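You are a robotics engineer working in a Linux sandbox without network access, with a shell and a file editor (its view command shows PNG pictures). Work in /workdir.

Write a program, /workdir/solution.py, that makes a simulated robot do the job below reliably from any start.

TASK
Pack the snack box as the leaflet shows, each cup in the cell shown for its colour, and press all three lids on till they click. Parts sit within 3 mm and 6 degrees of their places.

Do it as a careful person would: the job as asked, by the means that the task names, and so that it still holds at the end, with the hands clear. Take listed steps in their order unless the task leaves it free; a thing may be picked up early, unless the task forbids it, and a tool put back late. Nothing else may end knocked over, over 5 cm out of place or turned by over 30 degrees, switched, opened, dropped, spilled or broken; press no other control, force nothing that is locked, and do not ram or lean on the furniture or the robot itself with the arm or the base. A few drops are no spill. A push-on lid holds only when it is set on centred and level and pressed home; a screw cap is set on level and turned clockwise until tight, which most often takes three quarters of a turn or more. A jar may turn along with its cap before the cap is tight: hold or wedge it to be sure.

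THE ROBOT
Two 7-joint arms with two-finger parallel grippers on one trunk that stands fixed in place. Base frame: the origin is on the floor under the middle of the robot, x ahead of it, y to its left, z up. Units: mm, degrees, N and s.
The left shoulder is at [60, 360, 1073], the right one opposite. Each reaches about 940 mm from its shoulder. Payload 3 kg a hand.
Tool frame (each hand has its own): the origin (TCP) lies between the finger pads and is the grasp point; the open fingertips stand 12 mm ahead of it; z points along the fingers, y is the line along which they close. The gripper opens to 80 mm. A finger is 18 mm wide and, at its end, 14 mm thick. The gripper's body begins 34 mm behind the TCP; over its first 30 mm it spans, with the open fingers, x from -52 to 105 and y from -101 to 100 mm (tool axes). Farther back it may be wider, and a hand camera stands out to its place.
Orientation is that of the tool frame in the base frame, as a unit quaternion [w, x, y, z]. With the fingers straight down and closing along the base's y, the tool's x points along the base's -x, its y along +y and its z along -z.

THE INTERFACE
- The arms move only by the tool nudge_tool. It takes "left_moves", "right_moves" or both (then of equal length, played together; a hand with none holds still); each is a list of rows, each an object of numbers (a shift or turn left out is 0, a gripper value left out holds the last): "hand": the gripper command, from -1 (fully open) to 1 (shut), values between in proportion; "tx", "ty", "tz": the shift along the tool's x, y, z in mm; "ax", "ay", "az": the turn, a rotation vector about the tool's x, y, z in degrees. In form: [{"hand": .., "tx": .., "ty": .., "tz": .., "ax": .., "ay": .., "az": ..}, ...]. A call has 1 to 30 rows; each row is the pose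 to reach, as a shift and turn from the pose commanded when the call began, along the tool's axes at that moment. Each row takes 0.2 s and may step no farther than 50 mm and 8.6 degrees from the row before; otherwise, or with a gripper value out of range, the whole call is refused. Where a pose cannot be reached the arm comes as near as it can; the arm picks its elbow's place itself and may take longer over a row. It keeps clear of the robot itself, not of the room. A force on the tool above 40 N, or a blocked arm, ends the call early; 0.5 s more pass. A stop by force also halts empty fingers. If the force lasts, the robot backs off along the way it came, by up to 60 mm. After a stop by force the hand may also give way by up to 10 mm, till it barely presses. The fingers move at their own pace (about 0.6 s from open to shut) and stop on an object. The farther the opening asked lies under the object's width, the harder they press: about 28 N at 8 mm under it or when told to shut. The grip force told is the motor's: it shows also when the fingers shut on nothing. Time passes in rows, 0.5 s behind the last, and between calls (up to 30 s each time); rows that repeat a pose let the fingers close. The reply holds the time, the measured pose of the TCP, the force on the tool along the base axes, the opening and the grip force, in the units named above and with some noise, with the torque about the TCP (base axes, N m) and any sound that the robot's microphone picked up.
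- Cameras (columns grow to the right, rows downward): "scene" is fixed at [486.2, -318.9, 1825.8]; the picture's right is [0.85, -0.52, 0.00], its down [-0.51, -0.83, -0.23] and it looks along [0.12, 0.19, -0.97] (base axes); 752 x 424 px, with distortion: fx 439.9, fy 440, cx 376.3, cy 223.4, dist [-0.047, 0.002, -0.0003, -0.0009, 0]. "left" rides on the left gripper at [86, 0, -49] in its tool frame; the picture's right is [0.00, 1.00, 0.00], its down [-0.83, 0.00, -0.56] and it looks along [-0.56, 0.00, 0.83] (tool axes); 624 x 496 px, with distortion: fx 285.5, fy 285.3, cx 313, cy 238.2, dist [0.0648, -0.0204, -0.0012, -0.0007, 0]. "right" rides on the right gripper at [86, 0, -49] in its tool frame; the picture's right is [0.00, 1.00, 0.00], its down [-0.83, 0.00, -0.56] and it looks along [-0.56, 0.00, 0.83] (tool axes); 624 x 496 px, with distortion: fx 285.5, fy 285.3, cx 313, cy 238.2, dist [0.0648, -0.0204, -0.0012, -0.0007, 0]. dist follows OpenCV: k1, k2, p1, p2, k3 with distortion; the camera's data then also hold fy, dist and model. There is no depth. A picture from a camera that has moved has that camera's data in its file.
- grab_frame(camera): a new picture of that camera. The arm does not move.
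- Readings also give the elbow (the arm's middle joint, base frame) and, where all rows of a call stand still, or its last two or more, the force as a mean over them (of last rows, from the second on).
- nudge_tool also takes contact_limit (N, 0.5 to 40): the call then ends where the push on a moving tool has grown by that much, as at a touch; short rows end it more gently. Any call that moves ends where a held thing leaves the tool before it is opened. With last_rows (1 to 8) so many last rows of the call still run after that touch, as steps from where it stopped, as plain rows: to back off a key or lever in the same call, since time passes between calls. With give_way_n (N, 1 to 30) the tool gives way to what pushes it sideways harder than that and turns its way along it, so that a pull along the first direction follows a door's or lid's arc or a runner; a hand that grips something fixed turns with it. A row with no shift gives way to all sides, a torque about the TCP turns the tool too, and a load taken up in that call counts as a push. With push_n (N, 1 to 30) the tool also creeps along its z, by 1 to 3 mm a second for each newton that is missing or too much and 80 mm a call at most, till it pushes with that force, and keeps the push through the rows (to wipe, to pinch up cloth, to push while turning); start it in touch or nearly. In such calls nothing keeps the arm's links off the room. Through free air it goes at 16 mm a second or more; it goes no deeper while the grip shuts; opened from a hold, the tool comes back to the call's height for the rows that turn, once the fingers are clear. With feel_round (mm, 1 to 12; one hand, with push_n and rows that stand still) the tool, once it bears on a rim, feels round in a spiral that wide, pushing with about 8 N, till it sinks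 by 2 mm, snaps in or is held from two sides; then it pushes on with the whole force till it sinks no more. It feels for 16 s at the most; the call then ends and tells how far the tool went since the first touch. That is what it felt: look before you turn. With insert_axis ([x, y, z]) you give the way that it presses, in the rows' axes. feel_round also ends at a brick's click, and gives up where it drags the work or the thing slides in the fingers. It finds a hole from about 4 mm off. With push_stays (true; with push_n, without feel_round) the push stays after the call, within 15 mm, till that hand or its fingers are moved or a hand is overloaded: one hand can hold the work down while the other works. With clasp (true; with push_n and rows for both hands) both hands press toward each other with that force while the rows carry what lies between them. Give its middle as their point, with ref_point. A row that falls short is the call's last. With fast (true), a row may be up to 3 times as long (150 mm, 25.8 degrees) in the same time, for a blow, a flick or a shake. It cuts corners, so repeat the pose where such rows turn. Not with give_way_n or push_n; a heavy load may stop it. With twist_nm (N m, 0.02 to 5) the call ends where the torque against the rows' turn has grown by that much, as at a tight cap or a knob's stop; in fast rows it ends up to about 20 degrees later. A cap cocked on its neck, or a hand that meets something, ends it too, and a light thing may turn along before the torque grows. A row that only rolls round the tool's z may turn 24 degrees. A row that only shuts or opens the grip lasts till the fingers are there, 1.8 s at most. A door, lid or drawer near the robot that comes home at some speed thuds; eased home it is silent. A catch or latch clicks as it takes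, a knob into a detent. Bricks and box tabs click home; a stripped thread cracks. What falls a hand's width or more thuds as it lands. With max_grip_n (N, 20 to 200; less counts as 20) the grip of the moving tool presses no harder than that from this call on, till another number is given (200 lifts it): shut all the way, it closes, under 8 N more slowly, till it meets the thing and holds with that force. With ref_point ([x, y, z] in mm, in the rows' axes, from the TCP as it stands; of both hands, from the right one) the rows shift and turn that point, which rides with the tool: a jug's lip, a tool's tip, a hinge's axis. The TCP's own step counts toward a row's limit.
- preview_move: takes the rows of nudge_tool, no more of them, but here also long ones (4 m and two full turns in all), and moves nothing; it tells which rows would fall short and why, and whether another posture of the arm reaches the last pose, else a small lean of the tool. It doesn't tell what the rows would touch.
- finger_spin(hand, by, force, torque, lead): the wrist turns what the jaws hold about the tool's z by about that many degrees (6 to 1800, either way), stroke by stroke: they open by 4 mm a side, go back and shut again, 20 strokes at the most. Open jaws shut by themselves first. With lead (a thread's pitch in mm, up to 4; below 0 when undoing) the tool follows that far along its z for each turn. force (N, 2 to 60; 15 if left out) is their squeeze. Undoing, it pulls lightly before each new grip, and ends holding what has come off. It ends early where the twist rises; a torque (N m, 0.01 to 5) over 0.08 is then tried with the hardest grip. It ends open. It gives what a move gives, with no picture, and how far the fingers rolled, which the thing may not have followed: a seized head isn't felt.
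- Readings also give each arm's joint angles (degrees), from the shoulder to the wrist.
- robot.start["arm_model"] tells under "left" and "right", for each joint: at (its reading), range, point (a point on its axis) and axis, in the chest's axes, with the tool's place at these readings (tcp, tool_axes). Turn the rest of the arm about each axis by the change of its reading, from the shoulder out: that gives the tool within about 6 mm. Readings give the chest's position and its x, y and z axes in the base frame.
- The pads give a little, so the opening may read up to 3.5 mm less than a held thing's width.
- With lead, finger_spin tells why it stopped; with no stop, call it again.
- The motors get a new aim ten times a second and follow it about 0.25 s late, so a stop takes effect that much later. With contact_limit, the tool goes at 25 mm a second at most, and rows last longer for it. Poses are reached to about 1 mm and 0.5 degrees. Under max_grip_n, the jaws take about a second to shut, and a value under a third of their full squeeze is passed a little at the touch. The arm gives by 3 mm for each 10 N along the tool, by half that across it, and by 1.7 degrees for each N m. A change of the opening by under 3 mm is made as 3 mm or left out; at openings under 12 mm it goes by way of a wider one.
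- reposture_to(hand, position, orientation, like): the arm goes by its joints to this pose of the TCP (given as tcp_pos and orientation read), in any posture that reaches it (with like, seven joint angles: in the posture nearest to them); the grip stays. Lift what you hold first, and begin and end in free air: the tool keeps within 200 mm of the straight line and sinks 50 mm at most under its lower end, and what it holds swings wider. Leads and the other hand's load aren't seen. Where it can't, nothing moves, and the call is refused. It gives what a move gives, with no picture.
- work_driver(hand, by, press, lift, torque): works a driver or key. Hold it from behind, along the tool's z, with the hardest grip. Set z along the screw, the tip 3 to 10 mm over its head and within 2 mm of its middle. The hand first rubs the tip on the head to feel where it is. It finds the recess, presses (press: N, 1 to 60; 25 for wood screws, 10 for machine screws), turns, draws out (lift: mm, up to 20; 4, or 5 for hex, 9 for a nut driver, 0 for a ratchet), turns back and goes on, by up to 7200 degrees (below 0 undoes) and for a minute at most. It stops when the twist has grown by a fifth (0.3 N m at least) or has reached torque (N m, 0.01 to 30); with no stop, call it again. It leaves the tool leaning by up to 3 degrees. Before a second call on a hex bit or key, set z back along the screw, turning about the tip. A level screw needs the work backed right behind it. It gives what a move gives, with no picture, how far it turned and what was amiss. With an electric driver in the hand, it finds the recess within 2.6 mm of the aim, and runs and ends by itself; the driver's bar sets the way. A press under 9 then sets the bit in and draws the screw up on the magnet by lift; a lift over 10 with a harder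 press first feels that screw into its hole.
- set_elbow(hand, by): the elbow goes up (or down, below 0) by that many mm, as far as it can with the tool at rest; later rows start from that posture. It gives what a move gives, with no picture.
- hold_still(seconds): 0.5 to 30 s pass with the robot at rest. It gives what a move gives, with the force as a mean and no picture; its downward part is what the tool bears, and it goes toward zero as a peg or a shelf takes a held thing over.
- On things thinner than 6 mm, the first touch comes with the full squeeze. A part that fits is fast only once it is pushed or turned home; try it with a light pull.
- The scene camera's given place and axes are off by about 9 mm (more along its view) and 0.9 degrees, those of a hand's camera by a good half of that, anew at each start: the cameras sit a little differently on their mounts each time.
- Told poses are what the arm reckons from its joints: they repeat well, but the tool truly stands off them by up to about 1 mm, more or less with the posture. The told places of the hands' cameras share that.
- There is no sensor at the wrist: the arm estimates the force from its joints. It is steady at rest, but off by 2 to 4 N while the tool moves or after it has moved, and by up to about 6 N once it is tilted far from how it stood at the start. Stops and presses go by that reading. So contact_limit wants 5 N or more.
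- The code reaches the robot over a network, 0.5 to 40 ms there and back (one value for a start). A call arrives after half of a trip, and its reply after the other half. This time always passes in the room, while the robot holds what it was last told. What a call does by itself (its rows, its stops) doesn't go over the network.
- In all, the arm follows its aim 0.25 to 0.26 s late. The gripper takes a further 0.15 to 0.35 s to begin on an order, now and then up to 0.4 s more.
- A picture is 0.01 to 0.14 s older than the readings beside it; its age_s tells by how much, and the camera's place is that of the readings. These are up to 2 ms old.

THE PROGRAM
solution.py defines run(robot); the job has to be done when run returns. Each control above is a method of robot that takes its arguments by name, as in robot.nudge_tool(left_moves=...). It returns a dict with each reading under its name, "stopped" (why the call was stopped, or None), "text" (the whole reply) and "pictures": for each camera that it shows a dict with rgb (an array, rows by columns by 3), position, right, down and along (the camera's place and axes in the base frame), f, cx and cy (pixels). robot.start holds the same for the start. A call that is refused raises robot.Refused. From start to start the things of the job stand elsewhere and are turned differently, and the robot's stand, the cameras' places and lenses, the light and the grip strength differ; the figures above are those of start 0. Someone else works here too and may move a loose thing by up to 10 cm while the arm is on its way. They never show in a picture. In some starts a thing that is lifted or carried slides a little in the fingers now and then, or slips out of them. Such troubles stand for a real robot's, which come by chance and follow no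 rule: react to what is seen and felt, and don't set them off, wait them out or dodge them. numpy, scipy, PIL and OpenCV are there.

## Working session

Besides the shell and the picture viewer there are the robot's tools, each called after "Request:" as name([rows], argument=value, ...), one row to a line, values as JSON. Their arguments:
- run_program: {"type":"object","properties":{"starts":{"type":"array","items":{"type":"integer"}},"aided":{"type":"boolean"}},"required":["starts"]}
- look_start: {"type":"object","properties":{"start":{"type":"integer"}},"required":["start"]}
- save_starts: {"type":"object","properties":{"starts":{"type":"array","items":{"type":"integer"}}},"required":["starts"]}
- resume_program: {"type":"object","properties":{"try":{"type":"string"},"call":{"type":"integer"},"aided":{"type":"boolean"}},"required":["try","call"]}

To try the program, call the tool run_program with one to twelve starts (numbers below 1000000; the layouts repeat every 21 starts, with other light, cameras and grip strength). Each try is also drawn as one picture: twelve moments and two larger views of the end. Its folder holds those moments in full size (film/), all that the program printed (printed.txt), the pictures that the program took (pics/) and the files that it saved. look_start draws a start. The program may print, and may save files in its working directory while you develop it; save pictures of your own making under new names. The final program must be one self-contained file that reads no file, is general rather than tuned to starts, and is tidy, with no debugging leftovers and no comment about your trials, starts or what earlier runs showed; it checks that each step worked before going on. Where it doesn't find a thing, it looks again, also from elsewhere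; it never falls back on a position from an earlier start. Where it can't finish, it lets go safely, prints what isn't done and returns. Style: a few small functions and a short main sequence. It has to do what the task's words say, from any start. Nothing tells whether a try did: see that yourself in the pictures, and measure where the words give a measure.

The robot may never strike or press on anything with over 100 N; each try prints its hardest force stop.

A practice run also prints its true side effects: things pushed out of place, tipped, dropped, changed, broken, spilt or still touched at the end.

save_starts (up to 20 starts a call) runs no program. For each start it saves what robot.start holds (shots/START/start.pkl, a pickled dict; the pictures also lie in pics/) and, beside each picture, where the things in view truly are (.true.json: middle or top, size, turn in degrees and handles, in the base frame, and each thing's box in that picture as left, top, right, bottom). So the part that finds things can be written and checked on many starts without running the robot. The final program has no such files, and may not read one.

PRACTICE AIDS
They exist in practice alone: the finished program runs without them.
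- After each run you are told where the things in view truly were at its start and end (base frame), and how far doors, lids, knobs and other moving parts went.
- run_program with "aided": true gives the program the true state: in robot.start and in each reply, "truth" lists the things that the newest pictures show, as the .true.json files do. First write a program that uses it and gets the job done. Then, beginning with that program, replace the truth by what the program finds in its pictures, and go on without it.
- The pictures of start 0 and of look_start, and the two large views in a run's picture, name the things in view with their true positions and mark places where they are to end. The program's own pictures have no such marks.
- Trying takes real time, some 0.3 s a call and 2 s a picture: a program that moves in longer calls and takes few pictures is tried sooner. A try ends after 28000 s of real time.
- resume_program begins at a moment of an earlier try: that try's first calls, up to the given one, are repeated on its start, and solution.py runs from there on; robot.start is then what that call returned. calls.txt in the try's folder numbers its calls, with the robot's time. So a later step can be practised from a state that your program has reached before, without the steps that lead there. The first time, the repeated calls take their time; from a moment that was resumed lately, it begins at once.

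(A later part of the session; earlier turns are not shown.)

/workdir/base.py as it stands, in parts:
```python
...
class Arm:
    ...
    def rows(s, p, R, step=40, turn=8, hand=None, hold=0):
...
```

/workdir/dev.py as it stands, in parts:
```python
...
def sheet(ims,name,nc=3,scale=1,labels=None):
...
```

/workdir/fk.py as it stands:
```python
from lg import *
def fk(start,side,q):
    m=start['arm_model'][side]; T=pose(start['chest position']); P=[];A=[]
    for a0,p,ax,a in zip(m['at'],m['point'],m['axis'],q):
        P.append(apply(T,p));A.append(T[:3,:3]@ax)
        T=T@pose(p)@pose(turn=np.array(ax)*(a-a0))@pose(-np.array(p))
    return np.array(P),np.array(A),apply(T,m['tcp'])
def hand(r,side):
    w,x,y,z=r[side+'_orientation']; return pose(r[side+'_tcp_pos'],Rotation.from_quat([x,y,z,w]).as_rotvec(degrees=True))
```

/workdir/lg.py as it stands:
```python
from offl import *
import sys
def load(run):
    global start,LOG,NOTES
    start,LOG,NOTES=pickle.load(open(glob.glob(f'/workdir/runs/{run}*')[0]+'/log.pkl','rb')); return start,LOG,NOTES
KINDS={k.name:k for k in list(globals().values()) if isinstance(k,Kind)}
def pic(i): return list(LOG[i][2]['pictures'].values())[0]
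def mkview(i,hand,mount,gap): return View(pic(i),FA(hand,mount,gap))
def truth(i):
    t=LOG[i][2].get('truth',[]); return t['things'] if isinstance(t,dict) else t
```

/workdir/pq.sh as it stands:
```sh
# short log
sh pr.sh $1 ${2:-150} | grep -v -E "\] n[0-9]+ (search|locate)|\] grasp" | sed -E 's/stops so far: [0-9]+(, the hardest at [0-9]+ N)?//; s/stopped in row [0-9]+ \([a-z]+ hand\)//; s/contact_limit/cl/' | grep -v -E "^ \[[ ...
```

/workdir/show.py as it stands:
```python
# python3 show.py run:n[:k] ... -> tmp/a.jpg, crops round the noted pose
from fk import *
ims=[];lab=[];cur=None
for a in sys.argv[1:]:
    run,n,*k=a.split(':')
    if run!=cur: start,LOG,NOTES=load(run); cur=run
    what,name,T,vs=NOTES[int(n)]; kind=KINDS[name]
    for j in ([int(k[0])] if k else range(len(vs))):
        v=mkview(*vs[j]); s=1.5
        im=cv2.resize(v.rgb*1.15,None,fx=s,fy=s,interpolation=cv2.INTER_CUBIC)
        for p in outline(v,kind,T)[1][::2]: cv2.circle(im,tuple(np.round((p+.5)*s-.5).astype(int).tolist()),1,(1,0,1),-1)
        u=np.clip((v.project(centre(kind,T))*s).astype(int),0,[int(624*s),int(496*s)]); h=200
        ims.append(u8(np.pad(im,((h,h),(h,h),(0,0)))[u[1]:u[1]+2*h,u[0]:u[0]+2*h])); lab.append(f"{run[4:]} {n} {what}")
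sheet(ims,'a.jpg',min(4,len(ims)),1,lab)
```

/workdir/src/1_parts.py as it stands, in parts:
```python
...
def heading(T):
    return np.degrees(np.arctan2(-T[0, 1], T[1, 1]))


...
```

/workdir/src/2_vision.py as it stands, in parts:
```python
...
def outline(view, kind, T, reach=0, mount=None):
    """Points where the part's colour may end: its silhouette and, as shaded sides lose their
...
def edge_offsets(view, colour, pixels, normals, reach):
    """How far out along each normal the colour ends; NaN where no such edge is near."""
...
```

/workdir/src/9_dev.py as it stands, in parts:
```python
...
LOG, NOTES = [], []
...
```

Request:
run_program(starts=[21,28,34,36,38,39,22,23,25,26,29,31], aided=true)

```text
start 21: the program ran to its end; ended at 800 s after 479 calls; force stops 0; side effects: none; picture: runs/016_start21/film.png
truly, at the start (base frame, mm): snack box middle [687.0, -24.0, 767.0], turned 174.0 degrees; cooling block middle [591.0, 369.0, 758.0], turned -136.0 degrees; cooling block middle [619.0, 245.0, 758.0], turned -99.0 degrees; cooling block middle [606.0, 158.0, 758.0], turned -99.0 degrees; short divider middle [630.0, -246.0, 772.0], turned -1.0 degrees; short divider middle [630.0, -286.0, 772.0], turned -1.0 degrees; long divider middle [671.0, -206.0, 762.0], turned -1.0 degrees; pepper cup middle [685.0, -453.0, 770.0], turned 17.0 degrees; cucumber cup middle [544.0, -344.0, 768.0], turned -172.0 degrees; cheese cup middle [675.0, -348.0, 770.0], turned -91.0 degrees; olive cup middle [590.0, -430.0, 770.0], turned -91.0 degrees; hummus pot middle [768.0, -333.0, 770.0], turned -94.0 degrees; hummus pot middle [758.0, -432.0, 770.0], turned -91.0 degrees; dip lid middle [847.0, -350.0, 754.0], turned -91.0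 degrees; dip lid middle [846.0, -433.0, 754.0], turned -91.0 degrees; snack box lid middle [789.0, 218.0, 778.0], turned -99.0 degrees
truly, at the end (base frame, mm): snack box middle [659.0, 6.0, 767.0], turned 175.0 degrees; cooling block middle [726.0, -1.0, 754.0], turned 174.0 degrees; cooling block middle [660.0, 7.0, 754.0], turned 175.0 degrees; cooling block middle [592.0, 13.0, 754.0], turned 174.0 degrees; short divider middle [692.0, 3.0, 768.0], turned 84.0 degrees; short divider middle [626.0, 9.0, 768.0], turned 85.0 degrees; long divider middle [660.0, 6.0, 778.0], turned -5.0 degrees; pepper cup middle [590.0, -20.0, 786.0], turned 17.0 degrees; cucumber cup middle [729.0, 33.0, 786.0], turned 135.0 degrees; cheese cup middle [723.0, -34.0, 786.0], turned -99.0 degrees; olive cup middle [597.0, 45.0, 786.0], turned -87.0 degrees; hummus pot middle [656.0, -27.0, 786.0], turned -91.0 degrees; dip lid middle [663.0, 40.0, 805.0], turned -101.0 degrees; dip lid middle [656.0, -27.0, 805.0], turned -91.0 degrees; snack box lid middle [659.0, 6.0, 815.0], turned -6.0 degrees; snack box cup board middle [719.0, -327.0, 749.0], turned -91.0 degrees

start 28: the program ran to its end; ended at 828 s after 454 calls; force stops 0; side effects: none; picture: runs/016_start28/film.png
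truly, at the start (base frame, mm): snack box middle [732.0, -69.0, 767.0], turned -166.0 degrees; cooling block middle [644.0, 336.0, 758.0], turned -87.0 degrees; cooling block middle [608.0, 254.0, 758.0], turned -86.0 degrees; cooling block middle [667.0, 125.0, 758.0], turned -178.0 degrees; short divider middle [660.0, -245.0, 772.0], turned 0.0 degrees; short divider middle [660.0, -285.0, 772.0], turned 0.0 degrees; long divider middle [700.0, -205.0, 762.0], turned 0.0 degrees; pepper cup middle [706.0, -430.0, 770.0], turned -90.0 degrees; cucumber cup middle [622.0, -347.0, 770.0], turned -90.0 degrees; cheese cup middle [706.0, -347.0, 770.0], turned -90.0 degrees; olive cup middle [595.0, -433.0, 770.0], turned -34.0 degrees; hummus pot middle [802.0, -324.0, 770.0], turned -165.0 degrees; hummus pot middle [821.0, -438.0, 770.0], turned -159.0 degrees; dip lid middle [937.0, -333.0, 751.0], turned 120.0 degrees; dip lid middle [926.0, -434.0, 752.0], turned 176.0 degrees; snack box lid middle [821.0, 258.0, 778.0], turned -87.0 degrees
truly, at the end (base frame, mm): snack box middle [663.0, -40.0, 767.0], turned -167.0 degrees; cooling block middle [667.0, 261.0, 758.0], turned -99.0 degrees; cooling block middle [679.0, 155.0, 780.0], turned -166.0 degrees; cooling block middle [692.0, 98.0, 781.0], turned -167.0 degrees; short divider middle [631.0, -47.0, 768.0], turned 103.0 degrees; short divider middle [695.0, -32.0, 768.0], turned 103.0 degrees; long divider middle [700.0, -205.0, 762.0], turned 0.0 degrees; pepper cup middle [706.0, -430.0, 770.0], turned -90.0 degrees; cucumber cup middle [622.0, -347.0, 770.0], turned -90.0 degrees; cheese cup middle [706.0, -347.0, 770.0], turned -90.0 degrees; olive cup middle [595.0, -433.0, 770.0], turned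 -34.0 degrees; hummus pot middle [802.0, -324.0, 770.0], turned -165.0 degrees; hummus pot middle [821.0, -438.0, 770.0], turned -159.0 degrees; dip lid middle [937.0, -333.0, 751.0], turned 120.0 degrees; dip lid middle [926.0, -434.0, 752.0], turned 176.0 degrees; snack box lid middle [821.0, 259.0, 778.0], turned -87.0 degrees

start 34: the program ran to its end; ended at 804 s after 477 calls; force stops 0; side effects: none; picture: runs/016_start34/film.png
truly, at the start (base frame, mm): snack box middle [719.0, -65.0, 767.0], turned -12.0 degrees; cooling block middle [656.0, 335.0, 758.0], turned -89.0 degrees; cooling block middle [659.0, 247.0, 758.0], turned -89.0 degrees; cooling block middle [661.0, 159.0, 758.0], turned -89.0 degrees; short divider middle [643.0, -265.0, 772.0], turned 2.0 degrees; short divider middle [644.0, -305.0, 772.0], turned 2.0 degrees; long divider middle [681.0, -224.0, 762.0], turned 2.0 degrees; pepper cup middle [784.0, -280.0, 770.0], turned -73.0 degrees; cucumber cup middle [608.0, -368.0, 770.0], turned -88.0 degrees; cheese cup middle [707.0, -366.0, 770.0], turned -88.0 degrees; olive cup middle [610.0, -451.0, 770.0], turned -88.0 degrees; hummus pot middle [694.0, -448.0, 770.0], turned 104.0 degrees; hummus pot middle [778.0, -446.0, 770.0], turned -88.0 degrees; dip lid middle [901.0, -338.0, 754.0], turned -178.0 degrees; dip lid middle [854.0, -469.0, 754.0], turned 16.0 degrees; snack box lid middle [831.0, 251.0, 778.0], turned -89.0 degrees
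truly, at the end (base frame, mm): snack box middle [670.0, 0.0, 767.0], turned -13.0 degrees; cooling block middle [735.0, -14.0, 754.0], turned 168.0 degrees; cooling block middle [669.0, 1.0, 754.0], turned 167.0 degrees; cooling block middle [603.0, 15.0, 754.0], turned 168.0 degrees; short divider middle [702.0, -7.0, 768.0], turned 77.0 degrees; short divider middle [638.0, 8.0, 768.0], turned 77.0 degrees; long divider middle [670.0, 1.0, 778.0], turned -13.0 degrees; pepper cup middle [598.0, -18.0, 786.0], turned -92.0 degrees; cucumber cup middle [741.0, 18.0, 786.0], turned -132.0 degrees; cheese cup middle [728.0, -47.0, 786.0], turned -96.0 degrees; olive cup middle [614.0, 47.0, 786.0], turned -96.0 degrees; hummus pot middle [678.0, 32.0, 786.0], turned 96.0 degrees; hummus pot middle [661.0, -32.0, 786.0], turned -97.0 degrees; dip lid middle [661.0, -32.0, 805.0], turned -56.0 degrees; dip lid middle [678.0, 32.0, 805.0], turned -71.0 degrees; snack box lid middle [670.0, 0.0, 815.0], turned -13.0 degrees

start 36: the program ran to its end; ended at 790 s after 479 calls; force stops 0; side effects: none; picture: runs/016_start36/film.png
truly, at the start (base frame, mm): snack box middle [681.0, 78.0, 767.0], turned -153.0 degrees; cooling block middle [535.0, 450.0, 758.0], turned 50.0 degrees; cooling block middle [563.0, 344.0, 758.0], turned -86.0 degrees; cooling block middle [569.0, 256.0, 758.0], turned -86.0 degrees; short divider middle [560.0, -145.0, 772.0], turned 0.0 degrees; short divider middle [560.0, -185.0, 772.0], turned 0.0 degrees; long divider middle [600.0, -105.0, 762.0], turned 0.0 degrees; pepper cup middle [606.0, -330.0, 770.0], turned -90.0 degrees; cucumber cup middle [689.0, -162.0, 770.0], turned 27.0 degrees; cheese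 cup middle [606.0, -247.0, 770.0], turned -90.0 degrees; olive cup middle [522.0, -330.0, 770.0], turned -90.0 degrees; hummus pot middle [496.0, -239.0, 770.0], turned -81.0 degrees; hummus pot middle [681.0, -319.0, 770.0], turned 88.0 degrees; dip lid middle [796.0, -224.0, 754.0], turned -124.0 degrees; dip lid middle [771.0, -344.0, 754.0], turned -117.0 degrees; snack box lid middle [734.0, 356.0, 778.0], turned -86.0 degrees
truly, at the end (base frame, mm): snack box middle [644.0, 33.0, 767.0], turned -153.0 degrees; cooling block middle [585.0, 2.0, 754.0], turned 27.0 degrees; cooling block middle [645.0, 33.0, 754.0], turned -153.0 degrees; cooling block middle [702.0, 62.0, 754.0], turned -153.0 degrees; short divider middle [614.0, 17.0, 768.0], turned 117.0 degrees; short divider middle [674.0, 48.0, 768.0], turned 117.0 degrees; long divider middle [644.0, 33.0, 778.0], turned 26.0 degrees; pepper cup middle [688.0, 93.0, 786.0], turned -69.0 degrees; cucumber cup middle [600.0, -27.0, 786.0], turned 39.0 degrees; cheese cup middle [571.0, 33.0, 786.0], turned -78.0 degrees; olive cup middle [718.0, 33.0, 786.0], turned -49.0 degrees; hummus pot middle [659.0, 3.0, 786.0], turned -30.0 degrees; hummus pot middle [629.0, 62.0, 786.0], turned 111.0 degrees; dip lid middle [659.0, 3.0, 805.0], turned -113.0 degrees; dip lid middle [629.0, 62.0, 805.0], turned -95.0 degrees; snack box lid middle [645.0, 32.0, 815.0], turned 27.0 degrees

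start 38: the program ran to its end; ended at 2176 s after 1153 calls; force stops 1, the hardest at 40 N; side effects: none; picture: runs/016_start38/film.png
truly, at the start (base frame, mm): snack box middle [771.0, 31.0, 767.0], turned 26.0 degrees; cooling block middle [619.0, 398.0, 758.0], turned -90.0 degrees; cooling block middle [618.0, 310.0, 758.0], turned -90.0 degrees; cooling block middle [544.0, 180.0, 757.0], turned 18.0 degrees; short divider middle [594.0, -212.0, 772.0], turned 3.0 degrees; short divider middle [596.0, -252.0, 772.0], turned 3.0 degrees; long divider middle [631.0, -170.0, 762.0], turned 3.0 degrees; pepper cup middle [675.0, -396.0, 770.0], turned -3.0 degrees; cucumber cup middle [562.0, -316.0, 770.0], turned -87.0 degrees; cheese cup middle [645.0, -311.0, 770.0], turned -87.0 degrees; olive cup middle [551.0, -397.0, 770.0], turned 17.0 degrees; hummus pot middle [729.0, -306.0, 770.0], turned -87.0 degrees; hummus pot middle [721.0, -227.0, 770.0], turned -99.0 degrees; dip lid middle [847.0, -293.0, 754.0], turned -34.0 degrees; dip lid middle [778.0, -401.0, 754.0], turned -26.0 degrees; snack box lid middle [790.0, 309.0, 778.0], turned -90.0 degrees
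truly, at the end (base frame, mm): snack box middle [671.0, -1.0, 767.0], turned 27.0 degrees; cooling block middle [611.0, -30.0, 754.0], turned -153.0 degrees; cooling block middle [671.0, 0.0, 754.0], turned 28.0 degrees; short divider middle [642.0, -16.0, 768.0], turned 117.0 degrees; short divider middle [701.0, 14.0, 768.0], turned 117.0 degrees; long divider middle [672.0, -1.0, 778.0], turned 27.0 degrees; pepper cup middle [716.0, 59.0, 786.0], turned 28.0 degrees; cucumber cup middle [627.0, -61.0, 786.0], turned -75.0 degrees; cheese cup middle [597.0, -1.0, 786.0], turned -64.0 degrees; olive cup middle [745.0, 0.0, 786.0], turned 39.0 degrees; hummus pot middle [657.0, 28.0, 786.0], turned -64.0 degrees; hummus pot middle [687.0, -30.0, 786.0], turned -87.0 degrees; dip lid middle [687.0, -30.0, 805.0], turned -12.0 degrees; dip lid middle [657.0, 28.0, 806.0], turned 6.0 degrees; snack box lid middle [793.0, 310.0, 778.0], turned -91.0 degrees; snack box cup board middle [688.0, -287.0, 749.0], turned -87.0 degrees

start 39: the program ran to its end; ended at 597 s after 367 calls; force stops 0; side effects: none; picture: runs/016_start39/film.png
truly, at the start (base frame, mm): snack box middle [480.0, 4.0, 767.0], turned -143.0 degrees; cooling block middle [413.0, 393.0, 758.0], turned -26.0 degrees; cooling block middle [418.0, 280.0, 758.0], turned -82.0 degrees; cooling block middle [430.0, 193.0, 758.0], turned -82.0 degrees; short divider middle [415.0, -201.0, 772.0], turned 2.0 degrees; short divider middle [416.0, -241.0, 772.0], turned 2.0 degrees; long divider middle [454.0, -160.0, 762.0], turned 2.0 degrees; pepper cup middle [466.0, -384.0, 770.0], turned -88.0 degrees; cucumber cup middle [380.0, -304.0, 770.0], turned -88.0 degrees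; cheese cup middle [569.0, -206.0, 770.0], turned -65.0 degrees; olive cup middle [357.0, -396.0, 770.0], turned -97.0 degrees; hummus pot middle [469.0, -310.0, 770.0], turned -152.0 degrees; hummus pot middle [550.0, -382.0, 770.0], turned -88.0 degrees; dip lid middle [662.0, -270.0, 754.0], turned -109.0 degrees; dip lid middle [662.0, -404.0, 752.0], turned -174.0 degrees; snack box lid middle [588.0, 305.0, 778.0], turned -82.0 degrees
truly, at the end (base frame, mm): snack box middle [480.0, 3.0, 767.0], turned -143.0 degrees; cooling block middle [427.0, -37.0, 754.0], turned -143.0 degrees; cooling block middle [479.0, 3.0, 754.0], turned -143.0 degrees; cooling block middle [534.0, 43.0, 754.0], turned -144.0 degrees; short divider middle [454.0, -17.0, 768.0], turned 127.0 degrees; short divider middle [506.0, 23.0, 768.0], turned 127.0 degrees; long divider middle [481.0, 3.0, 778.0], turned 37.0 degrees; pepper cup middle [466.0, -384.0, 770.0], turned -88.0 degrees; cucumber cup middle [380.0, -304.0, 770.0], turned -88.0 degrees; cheese cup middle [407.0, -10.0, 786.0], turned -53.0 degrees; olive cup middle [552.0, 15.0, 786.0], turned -47.0 degrees; hummus pot middle [469.0, -310.0, 770.0], turned -152.0 degrees; hummus pot middle [550.0, -382.0, 770.0], turned -88.0 degrees; dip lid middle [662.0, -270.0, 754.0], turned -109.0 degrees; dip lid middle [662.0, -404.0, 752.0], turned -174.0 degrees; snack box lid middle [588.0, 305.0, 778.0], turned -82.0 degrees

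start 22: the program ran to its end; ended at 738 s after 446 calls; force stops 0; side effects: none; picture: runs/016_start22/film.png
truly, at the start (base frame, mm): snack box middle [661.0, 0.0, 767.0], turned 8.0 degrees; cooling block middle [566.0, 359.0, 758.0], turned -75.0 degrees; cooling block middle [564.0, 247.0, 758.0], turned -90.0 degrees; cooling block middle [564.0, 159.0, 758.0], turned -90.0 degrees; short divider middle [560.0, -245.0, 772.0], turned 0.0 degrees; short divider middle [560.0, -285.0, 772.0], turned 0.0 degrees; long divider middle [600.0, -205.0, 762.0], turned 0.0 degrees; pepper cup middle [613.0, -451.0, 770.0], turned -40.0 degrees; cucumber cup middle [522.0, -347.0, 770.0], turned -90.0 degrees; cheese cup middle [606.0, -347.0, 770.0], turned -90.0 degrees; olive cup middle [508.0, -437.0, 770.0], turned -25.0 degrees; hummus pot middle [678.0, -330.0, 770.0], turned -6.0 degrees; hummus pot middle [690.0, -430.0, 770.0], turned -90.0 degrees; dip lid middle [865.0, -341.0, 746.0], turned -58.0 degrees; dip lid middle [777.0, -430.0, 754.0], turned -90.0 degrees; snack box lid middle [736.0, 247.0, 778.0], turned -90.0 degrees
truly, at the end (base frame, mm): snack box middle [663.0, 1.0, 767.0], turned 8.0 degrees; cooling block middle [597.0, -8.0, 754.0], turned -171.0 degrees; cooling block middle [662.0, 3.0, 754.0], turned -172.0 degrees; cooling block middle [727.0, 11.0, 754.0], turned -171.0 degrees; short divider middle [630.0, -4.0, 768.0], turned 98.0 degrees; short divider middle [695.0, 6.0, 768.0], turned 98.0 degrees; long divider middle [663.0, 1.0, 778.0], turned 8.0 degrees; pepper cup middle [724.0, 43.0, 786.0], turned -27.0 degrees; cucumber cup middle [602.0, -42.0, 786.0], turned -67.0 degrees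; cheese cup middle [592.0, 25.0, 786.0], turned -86.0 degrees; olive cup middle [732.0, -23.0, 786.0], turned 28.0 degrees; hummus pot middle [666.0, -32.0, 786.0], turned -2.0 degrees; hummus pot middle [658.0, 33.0, 786.0], turned -77.0 degrees; dip lid middle [666.0, -32.0, 805.0], turned -155.0 degrees; dip lid middle [658.0, 33.0, 806.0], turned -77.0 degrees; snack box lid middle [663.0, 1.0, 815.0], turned 8.0 degrees

start 23: the program ran to its end; ended at 432 s after 271 calls; force stops 0; side effects: none; picture: runs/016_start23/film.png
truly, at the start (base frame, mm): snack box middle [662.0, 85.0, 767.0], turned -101.0 degrees; cooling block middle [562.0, 458.0, 758.0], turned -59.0 degrees; cooling block middle [568.0, 352.0, 758.0], turned -90.0 degrees; cooling block middle [569.0, 264.0, 758.0], turned -90.0 degrees; short divider middle [560.0, -145.0, 772.0], turned 0.0 degrees; short divider middle [560.0, -185.0, 772.0], turned 0.0 degrees; long divider middle [600.0, -105.0, 762.0], turned 0.0 degrees; pepper cup middle [606.0, -330.0, 770.0], turned -90.0 degrees; cucumber cup middle [705.0, -149.0, 770.0], turned -2.0 degrees; cheese cup middle [606.0, -247.0, 770.0], turned -90.0 degrees; olive cup middle [467.0, -257.0, 766.0], turned -121.0 degrees; hummus pot middle [674.0, -223.0, 770.0], turned 91.0 degrees; hummus pot middle [690.0, -330.0, 770.0], turned -90.0 degrees; dip lid middle [889.0, -263.0, 746.0], turned 10.0 degrees; dip lid middle [826.0, -350.0, 751.0], turned 99.0 degrees; snack box lid middle [750.0, 355.0, 778.0], turned 84.0 degrees
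truly, at the end (base frame, mm): snack box middle [631.0, 43.0, 767.0], turned -101.0 degrees; cooling block middle [618.0, -22.0, 754.0], turned -101.0 degrees; cooling block middle [631.0, 44.0, 754.0], turned -101.0 degrees; cooling block middle [644.0, 109.0, 754.0], turned -102.0 degrees; short divider middle [624.0, 11.0, 768.0], turned -11.0 degrees; short divider middle [637.0, 75.0, 768.0], turned -11.0 degrees; long divider middle [630.0, 44.0, 778.0], turned 79.0 degrees; pepper cup middle [606.0, -330.0, 770.0], turned -90.0 degrees; cucumber cup middle [705.0, -149.0, 770.0], turned -2.0 degrees; cheese cup middle [606.0, -247.0, 770.0], turned -90.0 degrees; olive cup middle [466.0, -256.0, 766.0], turned -121.0 degrees; hummus pot middle [674.0, -223.0, 770.0], turned 91.0 degrees; hummus pot middle [690.0, -330.0, 770.0], turned -90.0 degrees; dip lid middle [889.0, -263.0, 746.0], turned 10.0 degrees; dip lid middle [826.0, -350.0, 751.0], turned 99.0 degrees; snack box lid middle [750.0, 355.0, 778.0], turned 84.0 degrees

start 25: the program ran to its end; ended at 1987 s after 1065 calls; force stops 0; side effects: none; picture: runs/016_start25/film.png
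truly, at the start (base frame, mm): snack box middle [639.0, 77.0, 767.0], turned -72.0 degrees; cooling block middle [522.0, 455.0, 758.0], turned -87.0 degrees; cooling block middle [553.0, 358.0, 758.0], turned -92.0 degrees; cooling block middle [550.0, 270.0, 758.0], turned -92.0 degrees; short divider middle [545.0, -147.0, 772.0], turned 1.0 degrees; short divider middle [545.0, -187.0, 772.0], turned 1.0 degrees; long divider middle [584.0, -107.0, 762.0], turned 1.0 degrees; pepper cup middle [594.0, -332.0, 770.0], turned -89.0 degrees; cucumber cup middle [659.0, -171.0, 770.0], turned -179.0 degrees; cheese cup middle [592.0, -249.0, 770.0], turned -89.0 degrees; olive cup middle [510.0, -333.0, 770.0], turned -89.0 degrees; hummus pot middle [676.0, -247.0, 770.0], turned -89.0 degrees; hummus pot middle [684.0, -348.0, 770.0], turned 55.0 degrees; dip lid middle [760.0, -226.0, 754.0], turned 53.0 degrees; dip lid middle [765.0, -329.0, 754.0], turned -89.0 degrees; snack box lid middle [725.0, 352.0, 778.0], turned -92.0 degrees
truly, at the end (base frame, mm): snack box middle [649.0, 74.0, 767.0], turned -73.0 degrees; cooling block middle [667.0, 11.0, 754.0], turned -73.0 degrees; cooling block middle [648.0, 76.0, 754.0], turned -72.0 degrees; cooling block middle [627.0, 140.0, 754.0], turned -73.0 degrees; short divider middle [659.0, 42.0, 768.0], turned 17.0 degrees; short divider middle [639.0, 106.0, 768.0], turned 17.0 degrees; long divider middle [649.0, 74.0, 778.0], turned 107.0 degrees; pepper cup middle [599.0, 127.0, 786.0], turned -78.0 degrees; cucumber cup middle [698.0, 22.0, 786.0], turned -176.0 degrees; cheese cup middle [635.0, 2.0, 786.0], turned -87.0 degrees; olive cup middle [658.0, 148.0, 786.0], turned 172.0 degrees; hummus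 pot middle [681.0, 84.0, 786.0], turned -87.0 degrees; hummus pot middle [618.0, 65.0, 786.0], turned 67.0 degrees; dip lid middle [681.0, 84.0, 805.0], turned 55.0 degrees; dip lid middle [766.0, -329.0, 754.0], turned -89.0 degrees; snack box lid middle [725.0, 352.0, 778.0], turned -92.0 degrees

start 26: the program ran to its end; ended at 838 s after 501 calls; force stops 0; side effects: none; picture: runs/016_start26/film.png
truly, at the start (base frame, mm): snack box middle [722.0, 107.0, 767.0], turned 178.0 degrees; cooling block middle [673.0, 461.0, 758.0], turned -97.0 degrees; cooling block middle [663.0, 374.0, 758.0], turned -97.0 degrees; cooling block middle [652.0, 287.0, 758.0], turned -97.0 degrees; short divider middle [653.0, -162.0, 772.0], turned 0.0 degrees; short divider middle [654.0, -202.0, 772.0], turned 0.0 degrees; long divider middle [693.0, -122.0, 762.0], turned 0.0 degrees; pepper cup middle [700.0, -347.0, 770.0], turned -90.0 degrees; cucumber cup middle [585.0, -252.0, 770.0], turned -140.0 degrees; cheese cup middle [780.0, -269.0, 770.0], turned 31.0 degrees; olive cup middle [616.0, -347.0, 770.0], turned -90.0 degrees; hummus pot middle [778.0, -174.0, 770.0], turned -68.0 degrees; hummus pot middle [784.0, -346.0, 770.0], turned -90.0 degrees; dip lid middle [876.0, -37.0, 746.0], turned 110.0 degrees; dip lid middle [872.0, -346.0, 754.0], turned -90.0 degrees; snack box lid middle [833.0, 353.0, 778.0], turned -97.0 degrees
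truly, at the end (base frame, mm): snack box middle [662.0, 2.0, 767.0], turned 178.0 degrees; cooling block middle [728.0, 0.0, 754.0], turned 178.0 degrees; cooling block middle [662.0, 3.0, 754.0], turned 178.0 degrees; cooling block middle [596.0, 6.0, 754.0], turned 178.0 degrees; short divider middle [696.0, 1.0, 768.0], turned 88.0 degrees; short divider middle [629.0, 4.0, 768.0], turned 88.0 degrees; long divider middle [663.0, 3.0, 778.0], turned -2.0 degrees; pepper cup middle [595.0, -28.0, 786.0], turned -102.0 degrees; cucumber cup middle [731.0, 33.0, 786.0], turned -157.0 degrees; cheese cup middle [727.0, -32.0, 786.0], turned 17.0 degrees; olive cup middle [598.0, 38.0, 786.0], turned -96.0 degrees; hummus pot middle [661.0, -31.0, 786.0], turned -95.0 degrees; dip lid middle [664.0, 36.0, 805.0], turned -137.0 degrees; dip lid middle [661.0, -31.0, 806.0], turned -178.0 degrees; snack box lid middle [663.0, 2.0, 815.0], turned -2.0 degrees; snack box lid board middle [754.0, 363.0, 744.0], turned -97.0 degrees

start 29: the program ran to its end; ended at 1145 s after 690 calls; force stops 0; side effects: none; picture: runs/016_start29/film.png
truly, at the start (base frame, mm): snack box middle [716.0, 8.0, 767.0], turned 6.0 degrees; cooling block middle [585.0, 388.0, 758.0], turned -114.0 degrees; cooling block middle [601.0, 292.0, 758.0], turned -90.0 degrees; cooling block middle [585.0, 173.0, 758.0], turned 45.0 degrees; short divider middle [610.0, -195.0, 772.0], turned 0.0 degrees; short divider middle [610.0, -235.0, 772.0], turned 0.0 degrees; long divider middle [650.0, -155.0, 762.0], turned 0.0 degrees; pepper cup middle [629.0, -395.0, 770.0], turned 118.0 degrees; cucumber cup middle [522.0, -300.0, 767.0], turned -6.0 degrees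; cheese cup middle [656.0, -297.0, 770.0], turned -90.0 degrees; olive cup middle [770.0, -208.0, 770.0], turned -130.0 degrees; hummus pot middle [740.0, -297.0, 770.0], turned -90.0 degrees; hummus pot middle [740.0, -380.0, 770.0], turned -90.0 degrees; dip lid middle [862.0, -303.0, 754.0], turned -179.0 degrees; dip lid middle [828.0, -380.0, 754.0], turned -90.0 degrees; snack box lid middle [773.0, 292.0, 778.0], turned -90.0 degrees
truly, at the end (base frame, mm): snack box middle [658.0, 5.0, 767.0], turned 6.0 degrees; cooling block middle [592.0, -2.0, 754.0], turned -173.0 degrees; cooling block middle [659.0, 6.0, 754.0], turned -174.0 degrees; cooling block middle [724.0, 13.0, 754.0], turned 6.0 degrees; short divider middle [626.0, 1.0, 768.0], turned 96.0 degrees; short divider middle [691.0, 9.0, 768.0], turned 96.0 degrees; long divider middle [658.0, 5.0, 778.0], turned 6.0 degrees; pepper cup middle [721.0, 45.0, 786.0], turned 129.0 degrees; cucumber cup middle [597.0, -35.0, 786.0], turned 45.0 degrees; cheese cup middle [588.0, 31.0, 786.0], turned -117.0 degrees; olive cup middle [728.0, -21.0, 786.0], turned -139.0 degrees; hummus pot middle [663.0, -27.0, 786.0], turned -89.0 degrees; hummus pot middle [655.0, 38.0, 786.0], turned -78.0 degrees; dip lid middle [663.0, -27.0, 805.0], turned 43.0 degrees; dip lid middle [655.0, 38.0, 805.0], turned -79.0 degrees; snack box lid middle [658.0, 5.0, 814.0], turned 7.0 degrees

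start 31: the program ran to its end; ended at 616 s after 342 calls; force stops 0; side effects: none; picture: runs/016_start31/film.png
truly, at the start (base frame, mm): snack box middle [674.0, 60.0, 767.0], turned -96.0 degrees; cooling block middle [569.0, 422.0, 758.0], turned -89.0 degrees; cooling block middle [570.0, 334.0, 758.0], turned -89.0 degrees; cooling block middle [571.0, 246.0, 758.0], turned -89.0 degrees; short divider middle [557.0, -165.0, 772.0], turned 2.0 degrees; short divider middle [558.0, -205.0, 772.0], turned 2.0 degrees; long divider middle [595.0, -123.0, 762.0], turned 2.0 degrees; pepper cup middle [592.0, -351.0, 770.0], turned 11.0 degrees; cucumber cup middle [523.0, -268.0, 770.0], turned -88.0 degrees; cheese cup middle [607.0, -265.0, 770.0], turned -88.0 degrees; olive cup middle [480.0, -351.0, 768.0], turned 57.0 degrees; hummus pot middle [702.0, -273.0, 770.0], turned -179.0 degrees; hummus pot middle [694.0, -345.0, 770.0], turned -88.0 degrees; dip lid middle [778.0, -259.0, 754.0], turned -88.0 degrees; dip lid middle [781.0, -342.0, 754.0], turned -88.0 degrees; snack box lid middle [742.0, 336.0, 778.0], turned -89.0 degrees
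truly, at the end (base frame, mm): snack box middle [645.0, 35.0, 767.0], turned -96.0 degrees; cooling block middle [569.0, 422.0, 758.0], turned -89.0 degrees; cooling block middle [570.0, 334.0, 758.0], turned -89.0 degrees; cooling block middle [570.0, 363.0, 778.0], turned 140.0 degrees; short divider middle [643.0, 2.0, 768.0], turned -6.0 degrees; short divider middle [649.0, 68.0, 768.0], turned -5.0 degrees; long divider middle [595.0, -124.0, 762.0], turned 2.0 degrees; pepper cup middle [592.0, -351.0, 770.0], turned 12.0 degrees; cucumber cup middle [523.0, -269.0, 770.0], turned -88.0 degrees; cheese cup middle [607.0, -265.0, 770.0], turned -88.0 degrees; olive cup middle [480.0, -351.0, 768.0], turned 57.0 degrees; hummus pot middle [702.0, -273.0, 770.0], turned -179.0 degrees; hummus pot middle [694.0, -345.0, 770.0], turned -88.0 degrees; dip lid middle [778.0, -259.0, 754.0], turned -88.0 degrees; dip lid middle [781.0, -342.0, 754.0], turned -88.0 degrees; snack box lid middle [742.0, 336.0, 778.0], turned -89.0 degrees
```

```bash
cd /workdir; cat pr.sh; cat > pt.sh <<'E'
# trouble lines only
for r in "$@"; do echo "== $r"; sh pq.sh $r 170 | grep -v -E "^ ?\[[0-9]+\]|^cpu" | uniq -c | cut -c1-130; done
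E
sh pt.sh $(ls runs | grep ^016)
```

```text
# printed log after the preparation, without the box checks
grep -v '^ *$' runs/$1/printed.txt | awk 'f; /\] loose/{n++; if(n==1)f=1}' | grep -v -E " (box|found) box " | sed -E 's/ +/ /g; s/short divider/short/; s/long divider/long/; s/cooling block/block/; s/true-est/e/' | cut -c1-${2:-190}
== 016_start21
      1 cheese cup: it is no longer where it was
      1 cucumber cup: it is no longer where it was
== 016_start22
== 016_start23
      1 Stopped, as it found no way there; nothing moved. Not done: olive cup, cheese cup, cucumber cup, pepper cup, hummus pot, h
== 016_start25
     12 dip lid: the right arm falls short of a pose
      1 Stopped, as the dip lid could not be packed. Not done: dip lid, box lid
== 016_start26
      1 cheese cup: it is no longer where it was
      1 hummus pot: it slipped out of the right hand
== 016_start28
      1 block: it slipped out of the left hand
      2 block: the left arm falls short of a pose
      2 block: it slipped out of the left hand
      1 block: the left arm falls short of a pose
      1 block: it slipped out of the left hand
      1 block: the left arm falls short of a pose
      1 block: it is no longer where it was
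      1 Stopped, as the hands cannot get at the block. Not done: cooling block, cooling block, cooling block, long, olive cup, che
== 016_start29
      1 long: it does not go into its place
      2 long: it had to be drawn clear first
      1 cheese cup: it slipped out of the right hand
      5 cheese cup: it had to be drawn clear first
== 016_start31
      3 block: the left arm falls short of a pose
      1 block: it slipped out of the left hand
      1 Stopped, as the block is not to be seen. Not done: cooling block, cooling block, cooling block, long, olive cup, cheese cu
== 016_start34
      1 cucumber cup: the fingers missed it
== 016_start36
== 016_start38
      3 block: it does not sit in its place
      6 box lid: the left arm falls short of a pose
      1 box lid: : the force on the tool passed its limit at 40 N (the readings are from after the stop) (hand on the other arm); 
      5 box lid: the left arm falls short of a pose
      1 Stopped, as the box lid could not be packed. Not done: box lid
== 016_start39
      1 olive cup: the right arm falls short of a pose
     12 cucumber cup: : the arm was blocked (forearm on something outside); the commanded pose is now the measured one
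      1 Stopped, as the cucumber cup could not be packed. Not done: cucumber cup, pepper cup, hummus pot, hummus pot, dip lid, dip
      1 Traceback (most recent call last):
      1  File "solution.py", line 1330, in run
      1  _run(Tap(robot))
      1  ~~~~^^^^^^^^^^^^
      1  File "solution.py", line 1280, in run
      1  arm.travel(bench.home(arm))
      1  ~~~~~~~~~~^^^^^^^^^^^^^^^^^
      1  File "solution.py", line 564, in travel
      1  self.move(goal, 25 if self.load else 40)
      1  ~~~~~~~~~^^^^^^^^^^^^^^^^^^^^^^^^^^^^^^^
      1  File "solution.py", line 543, in move
      1  if self.send(rows[:21], **options):
      1  ~~~~~~~~~^^^^^^^^^^^^^^^^^^^^^^
      1  File "solution.py", line 487, in send
      1  raise Trouble(stop)
      1 <run_path>.Trouble: : the arm was blocked; the commanded pose is now the measured one
```

```bash
cd /workdir; cat > cl.py <<'E'
# python3 cl.py run a b : calls a..b with pose, joints, elbow and any remark
from fk import *
np.set_printoptions(precision=0,linewidth=220)
run=sys.argv[1]; start,LOG,NOTES=load(run)
for a,b in zip(sys.argv[2::2],sys.argv[3::2]):
  for i in range(int(a),min(len(LOG),int(b)+1)):
    n,kw,r=LOG[i]
    if n=='grab_frame': print(i,'grab',kw['camera']); continue
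    side=kw.get('hand') or ('left' if 'left_moves' in kw else 'right'); T=hand(r,side); rows=kw.get(side+'_moves',[])
    odd=[l for l in r['text'].split('\n') if not l.startswith(('t:','left_','right_','chest','taken','left joints','right joints','stops so'))]
    print(i,side[0],n[:5],len(rows),'g' if rows and 'hand' in rows[0] else '',T[:3,3],'h%.0f p%.0f'%(heading(T),np.degrees(np.arcsin(T[2,0]))),'q',np.array(r[side+'_joint angles']),'el',np.array(r[side+'_elbow']),' '.join(odd)[:int(__import__('os').environ.get('W',110))])
E
for r in 016_start31 016_start25 016_start23; do grep -n -B3 -E "falls short of|no way there" runs/$r/printed.txt | head -9 | cut -c1-260; done; python3 - <<'E'
from fk import *
s,L,N=load('016_start31'); print([m for m in s['arm_model']['left']['range']], s['arm_model']['right']['range'])
E
```

```text
42-[163] n33 found box (645.7,35.3,740.0) y-95.7 t0.0 sup [0.97] | true-est [-0.7 -0.3  0. ] y-96.0 t0
43-   [163] left t289.7 {} [631.7, 198.0, 876.1] F [-0.4, 8.6, -0.3] open 29.2 28.3 left hand out of reach, approached as far as the arm can: row 21 (row 21: the arm would meet the other arm; short by 12.0 mm and 3.0 degrees)
44-   [164] left t290.4 {} [631.7, 198.3, 876.1] F [-0.2, 8.4, -0.4] open 29.2 28.8 left hand out of reach, approached as far as the arm can: row 1 (row 1: the arm would meet the other arm; short by 11.0 mm and 3.0 degrees)
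45:cooling block: the left arm falls short of a pose
--
62-[216] n48 found box (645.7,34.7,740.0) y-95.7 t0.0 sup [0.97] | true-est [-0.7  0.3  0. ] y-96.0 t0
63-   [216] left t391.6 {} [629.5, 202.6, 878.9] F [1.4, 4.0, -0.8] open 29.6 29.5 left hand out of reach, approached as far as the arm can: row 21 (row 21: the arm would meet the other arm; short by 11.0 mm and 3.0 degrees)
64-   [217] left t392.4 {} [629.5, 202.7, 879.0] F [1.6, 4.0, -1.0] open 29.6 30.4 left hand out of reach, approached as far as the arm can: row 1 (row 1: the arm would meet the other arm; short by 11.0 mm and 3.0 degrees)
65:cooling block: the left arm falls short of a pose
151-[470] n104 found box (648.7,75.4,740.0) y-73.2 t0.0 sup [0.95] | true-est [ 0.3 -1.4  0. ] y-73.0 t0
152-   [470] right t802.3 {} [605.8, -72.0, 887.7] F [-1.0, -7.5, 1.8] open 57.0 27.8 right hand out of reach, approached as far as the arm can: row 16 (row 16: the arm would meet the other arm; short by 7.0 mm and 1.0 degrees)
153-   [471] right t803.1 {} [606.5, -71.5, 887.8] F [-1.7, -7.9, 1.7] open 57.0 27.6 right hand out of reach, approached as far as the arm can: row 1 (row 1: the arm would meet the other arm; short by 13.0 mm and 1.0 degrees)
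154:dip lid: the right arm falls short of a pose
--
171-[524] n119 found box (649.0,75.2,740.0) y-73.2 t0.0 sup [0.96] | true-est [ 0.  -1.2  0. ] y-73.0 t0
172-   [524] right t911.8 {} [605.9, -71.4, 887.5] F [-2.2, -8.3, 1.4] open 56.3 34.0 right hand out of reach, approached as far as the arm can: row 16 (row 16: the arm would meet the other arm; short by 7.0 mm and 1.0 degrees)
173-   [525] right t912.6 {} [605.2, -71.2, 887.8] F [-1.4, -8.4, 0.6] open 56.3 34.1 right hand out of reach, approached as far as the arm can: row 1 (row 1: the arm would meet the other arm; short by 13.0 mm and 1.0 degrees)
174:dip lid: the right arm falls short of a pose
82-   [257] right t410.4 {} [495.3, -209.9, 883.4] F [-0.5, -2.4, -2.1] open 50.4 22.7 right hand out of reach, approached as far as the arm can: row 1 (row 1: joint 7 at its end (1 is at the shoulder); short by 9.0 mm and 3.0 degrees)
83-   [258] right t411.4 {} [497.3, -206.9, 882.7] F [0.3, -3.3, -2.4] open 50.4 22.7 right hand out of reach, approached as far as the arm can: row 1 (row 1: joint 7 at its end (1 is at the shoulder); short by 15.0 mm and 3.0 degrees)
84-   [259] right t412.1 {} [497.5, -207.1, 884.4] F [-0.4, -1.7, -2.0] open 50.4 22.6 right hand out of reach, approached as far as the arm can: row 1 (row 1: joint 7 at its end (1 is at the shoulder); short by 25.0 mm and 0.0 degrees)
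85:Stopped, as it found no way there; nothing moved. Not done: olive cup, cheese cup, cucumber cup, pepper cup, hummus pot, hummus pot, dip lid, dip lid, box lid
[[-164.0, 164.0], [-99.0, 99.0], [-164.0, 164.0], [6.0, 174.0], [-164.0, 164.0], [-33.0, 179.0], [-209.0, 119.0]] [[-164.0, 164.0], [-99.0, 99.0], [-164.0, 164.0], [6.0, 174.0], [-164.0, 164.0], [-33.0, 179.0], [-209.0, 119.0]]
```

```bash
cd /workdir; W=0 python3 cl.py 016_start31 150 164; echo; W=0 python3 cl.py 016_start25 462 471; echo; W=60 python3 cl.py 016_start23 244 259
```

```text
150 grab right
151 l nudge 2  [652. 101. 845.] h-6 p5 q [ 18.  36.   6. 101.  -2.  48.  19.] el [ 297.  274. 1280.] 
152 l nudge 21  [585. 405. 971.] h-90 p-12 q [ -20.    5.   12.  128.   14.   50. -107.] el [ 168.  381. 1381.] 
153 r nudge 16  [628.  46. 914.] h154 p24 q [ 28.  33.  13.  98. -41.  46. -87.] el [ 263. -230. 1293.] 
154 grab right
155 r nudge 16  [ 586. -295.  970.] h90 p-12 q [ -5.   4.  10. 130.  16.  46. -96.] el [ 165. -356. 1382.] 
156 l nudge 21  [652. 101. 845.] h-6 p5 q [ 18.  36.   6. 101.  -3.  48.  19.] el [ 297.  273. 1280.] 
157 l nudge 2  [652. 101. 839.] h-6 p5 q [ 18.  37.   6. 101.  -3.  48.  19.] el [ 299.  273. 1278.] 
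158 grab right
159 l nudge 2  [652. 101. 845.] h-6 p5 q [ 18.  36.   6. 101.  -3.  48.  19.] el [ 297.  273. 1280.] 
160 l nudge 21  [585. 406. 971.] h-90 p-12 q [ -20.    5.   12.  128.   14.   49. -107.] el [ 167.  380. 1381.] 
161 r nudge 16  [627.  46. 914.] h154 p24 q [ 29.  33.  12.  98. -41.  46. -88.] el [ 263. -230. 1294.] 
162 grab right
163 l nudge 21  [632. 198. 876.] h-32 p-1 q [-17.  28.  34. 118. -22.  40.  -2.] el [ 271.  378. 1321.] 
164 l nudge 11  [632. 198. 876.] h-32 p-1 q [-17.  28.  34. 118. -22.  40.  -2.] el [ 271.  378. 1321.] 

462 l nudge 17  [588. 445. 969.] h-90 p-12 q [ -21.    7.    9.  126.   14.   51. -111.] el [ 175.  390. 1377.] 
463 r nudge 18  [617.  67. 837.] h62 p-0 q [ 43.  44.  -6.  90.   6.  47. -28.] el [ 270. -178. 1245.] 
464 r nudge 2  [617.  66. 831.] h61 p-0 q [ 43.  44.  -6.  90.   6.  46. -28.] el [ 271. -177. 1242.] 
465 grab right
466 r nudge 2  [617.  66. 836.] h61 p-0 q [ 43.  44.  -6.  90.   6.  47. -28.] el [ 270. -179. 1245.] 
467 r nudge 18  [ 589. -254.  971.] h90 p-12 q [ 15.   6.  -6. 128.  18.  46. -94.] el [ 170. -340. 1380.] 
468 l nudge 17  [633.  65. 928.] h-145 p24 q [ 14.  24.  18. 111. -44.  44. -84.] el [ 249.  286. 1329.] 
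469 grab left
470 r nudge 21  [606. -72. 888.] h74 p-6 q [ 26.  24.   2. 116.   7.  36. -52.] el [ 243. -270. 1328.] 
471 r nudge 13  [606. -72. 888.] h74 p-6 q [ 26.  24.   2. 116.   7.  36. -52.] el [ 243. -270. 1328.] 

244 r nudge 21  [ 484. -223.  881.] h-165 p23 q [-71. -29. 105. 151.  89.  15. 119.] el [  80. -172. 1339.] right hand out of reach, approached as far as the arm can: r
245 r set_e 0  [ 484. -223.  881.] h-165 p23 q [-71. -29. 105. 151.  89.  15. 119.] el [  80. -172. 1339.] right hand out of reach, approached as far as the arm can: r
246 grab right
247 r nudge 19  [ 484. -223.  881.] h-165 p23 q [-71. -29. 105. 151.  89.  15. 119.] el [  80. -172. 1339.] right hand out of reach, approached as far as the arm can: r
248 r set_e 0  [ 484. -223.  881.] h-165 p23 q [-71. -29. 105. 151.  89.  15. 119.] el [  80. -172. 1339.] right hand out of reach, approached as far as the arm can: r
249 l nudge 17  [609.  30. 926.] h-149 p24 q [ 18.  24.  17. 112. -45.  43. -83.] el [ 242.  273. 1330.] 
250 grab left
251 l nudge 17  [570. 412. 969.] h-90 p-12 q [ -15.    3.    7.  131.   15.   49. -109.] el [ 157.  377. 1384.] 
252 r nudge 21  [ 486. -222.  882.] h-165 p23 q [-71. -29. 105. 150.  89.  15. 119.] el [  80. -172. 1339.] right hand out of reach, approached as far as the arm can: r
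253 r nudge 21  [ 486. -221.  883.] h-165 p24 q [-72. -28. 106. 150.  89.  14. 118.] el [  83. -176. 1342.] right hand out of reach, approached as far as the arm can: r
254 r nudge 21  [ 488. -218.  884.] h-165 p24 q [-72. -28. 105. 150.  89.  14. 119.] el [  82. -175. 1341.] right hand out of reach, approached as far as the arm can: r
255 r nudge 21  [ 488. -218.  884.] h-165 p24 q [-72. -27. 106. 150.  89.  13. 119.] el [  85. -179. 1344.] right hand out of reach, approached as far as the arm can: r
256 r nudge 21  [ 489. -216.  884.] h-165 p24 q [-72. -28. 106. 150.  89.  13. 119.] el [  85. -177. 1343.] right hand out of reach, approached as far as the arm can: r
257 r nudge 21  [ 495. -210.  883.] h-166 p25 q [-70. -37. 104. 148.  96.  21. 119.] el [  64. -141. 1315.] right hand out of reach, approached as far as the arm can: r
258 r nudge 21  [ 497. -207.  883.] h-167 p25 q [-79. -24. 114. 147.  91.   8. 118.] el [ 105. -191. 1349.] right hand out of reach, approached as far as the arm can: r
259 r nudge 4  [ 498. -207.  884.] h-167 p26 q [-80. -22. 114. 148.  89.   7. 119.] el [ 107. -197. 1352.] right hand out of reach, approached as far as the arm can: r
```

```bash
cd /workdir; grep -E "n(2[5-9]|3[0-3]) " runs/016_start31/printed.txt | cut -c1-170; grep -E "n(9[5-9]|10[0-4]) " runs/016_start25/printed.txt | cut -c1-170; grep -E " box box " runs/016_start38/printed.txt | tail -4 | cut -c1-170;  python3 show.py 016_start31:26 016_start31:29 016_start25:97 016_start25:100
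```

```text
[143] n25 box box (646.0,36.1,740.0) y-95.6 t0.0 sup [0.37] off [-1.   0.7 -0.  -0.  -0.  -0. ] | true-est [-1.  -1.1  0. ] y-96.0 t0
[147] n26 box box (645.5,35.0,740.0) y-95.7 t0.0 sup [0.97] off [ 0.1  0.3  0.  -0.  -0.  -0. ] | true-est [-0.5 -0.  -0. ] y-96.0 t0
[147] n27 found box (645.5,35.0,740.0) y-95.7 t0.0 sup [0.97] | true-est [-0.5 -0.   0. ] y-96.0 t0
[151] n28 box box (645.2,36.2,740.0) y-95.8 t0.0 sup [0.47] off [-1.1 -0.4 -0.  -0.  -0.  -0.1] | true-est [-0.2 -1.2  0. ] y-96.0 t0
[155] n29 box box (645.3,35.0,740.0) y-95.7 t0.0 sup [0.97] off [-0.  -0.2  0.  -0.  -0.  -0.1] | true-est [-0.3 -0.  -0. ] y-96.0 t0
[155] n30 found box (645.3,35.0,740.0) y-95.7 t0.0 sup [0.97] | true-est [-0.3 -0.   0. ] y-96.0 t0
[159] n31 box box (646.4,35.6,740.0) y-96.1 t0.0 sup [0.35] off [-0.7  1.  -0.  -0.   0.  -0.3] | true-est [-1.4 -0.6  0. ] y-96.0 t0
[163] n32 box box (645.7,35.3,740.0) y-95.7 t0.0 sup [0.97] off [-0.3  0.3 -0.  -0.  -0.   0. ] | true-est [-0.7 -0.3  0. ] y-96.0 t0
[163] n33 found box (645.7,35.3,740.0) y-95.7 t0.0 sup [0.97] | true-est [-0.7 -0.3  0. ] y-96.0 t0
[442] n95 pick dip lid (765.2,-329.5,748.0) y50.0 t0.0 sup [1.0, 1.0] | true-est [-0.2  0.5 -0. ] y-89.0 t0
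[450] n96 box box (649.6,74.3,740.0) y-73.6 t0.0 sup [0.47] off [-1.3  0.3  0.  -0.   0.  -0.4] | true-est [-0.6 -0.3 -0. ] y-73.0 t0
[454] n97 box box (649.0,75.3,740.0) y-73.3 t0.0 sup [0.94] off [-2.4  0.   0.  -0.  -0.  -0.1] | true-est [-0.  -1.3 -0. ] y-73.0 t0
[454] n98 found box (649.0,75.3,740.0) y-73.3 t0.0 sup [0.94] | true-est [-0.  -1.3  0. ] y-73.0 t0
[458] n99 box box (649.6,74.1,740.0) y-73.4 t0.0 sup [0.46] off [ 1.4  0.2  0.  -0.   0.  -0.1] | true-est [-0.6 -0.1 -0. ] y-73.0 t0
[462] n100 box box (649.0,75.1,740.0) y-73.4 t0.0 sup [0.96] off [ 0.1 -0.1  0.  -0.   0.  -0.1] | true-est [ 0.  -1.1 -0. ] y-73.0 t0
[462] n101 found box (649.0,75.1,740.0) y-73.4 t0.0 sup [0.96] | true-est [ 0.  -1.1  0. ] y-73.0 t0
[466] n102 box box (649.6,74.0,740.0) y-73.4 t0.0 sup [0.47] off [ 1.3  0.2  0.  -0.   0.  -0. ] | true-est [-0.6  0.  -0. ] y-73.0 t0
[470] n103 box box (648.7,75.4,740.0) y-73.2 t0.0 sup [0.95] off [-0.3 -0.2  0.  -0.   0.   0.2] | true-est [ 0.3 -1.4 -0. ] y-73.0 t0
[470] n104 found box (648.7,75.4,740.0) y-73.2 t0.0 sup [0.95] | true-est [ 0.3 -1.4  0. ] y-73.0 t0
[1127] n278 box box (670.8,0.7,740.0) y-152.6 t0.0 sup [0.0] off [-0.2 -1.2 -0.   0.   0.   0.1] | true-est [ 0.2 -1.7  0. ] y27.0 t0
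[1132] n279 box box (671.2,-1.0,740.0) y-152.6 t0.0 sup [0.9] off [0.3 0.4 0.  0.  0.  0.1] | true-est [-0.2 -0.  -0. ] y27.0 t0
[1137] n281 box box (671.0,0.6,740.0) y-152.7 t0.0 sup [0.0] off [-0.6 -1.4  0.   0.  -0.  -0. ] | true-est [-0.  -1.6 -0. ] y27.0 t0
[1142] n282 box box (671.4,-0.9,740.0) y-152.5 t0.0 sup [0.89] off [-0.2  0.   0.   0.   0.   0.1] | true-est [-0.4 -0.1 -0. ] y27.0 t0
```

```bash
cd /workdir; cat > full.py <<'E'
# python3 full.py run:n[:k] ... -> tmp/a.jpg, whole pictures with the noted outline (green: borne out)
from fk import *
ims=[];lab=[];cur=None
for a in sys.argv[1:]:
    run,n,*k=a.split(':')
    if run!=cur: start,LOG,NOTES=load(run); cur=run
    what,name,T,vs=NOTES[int(n)]; kind=KINDS[name]
    for j in ([int(k[0])] if k else range(len(vs))):
        v=mkview(*vs[j]); im=(v.rgb*1.2).copy(); _,px,nr,_=outline(v,kind,T)
        if len(px):
            off=edge_offsets(v,kind.colour,px,nr,3)
            for p,o in zip(px,off): cv2.circle(im,tuple(np.round(p).astype(int).tolist()),1,(0,1,0) if abs(o)<2 else (1,0,1),-1)
        ims.append(u8(im)); lab.append(f"{run[4:]} {n} {what}")
sheet(ims,'a.jpg',min(3,len(ims)),.8,lab)
E
python3 full.py 016_start31:25 016_start25:96 016_start38:278
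```

```text
(no output)
```

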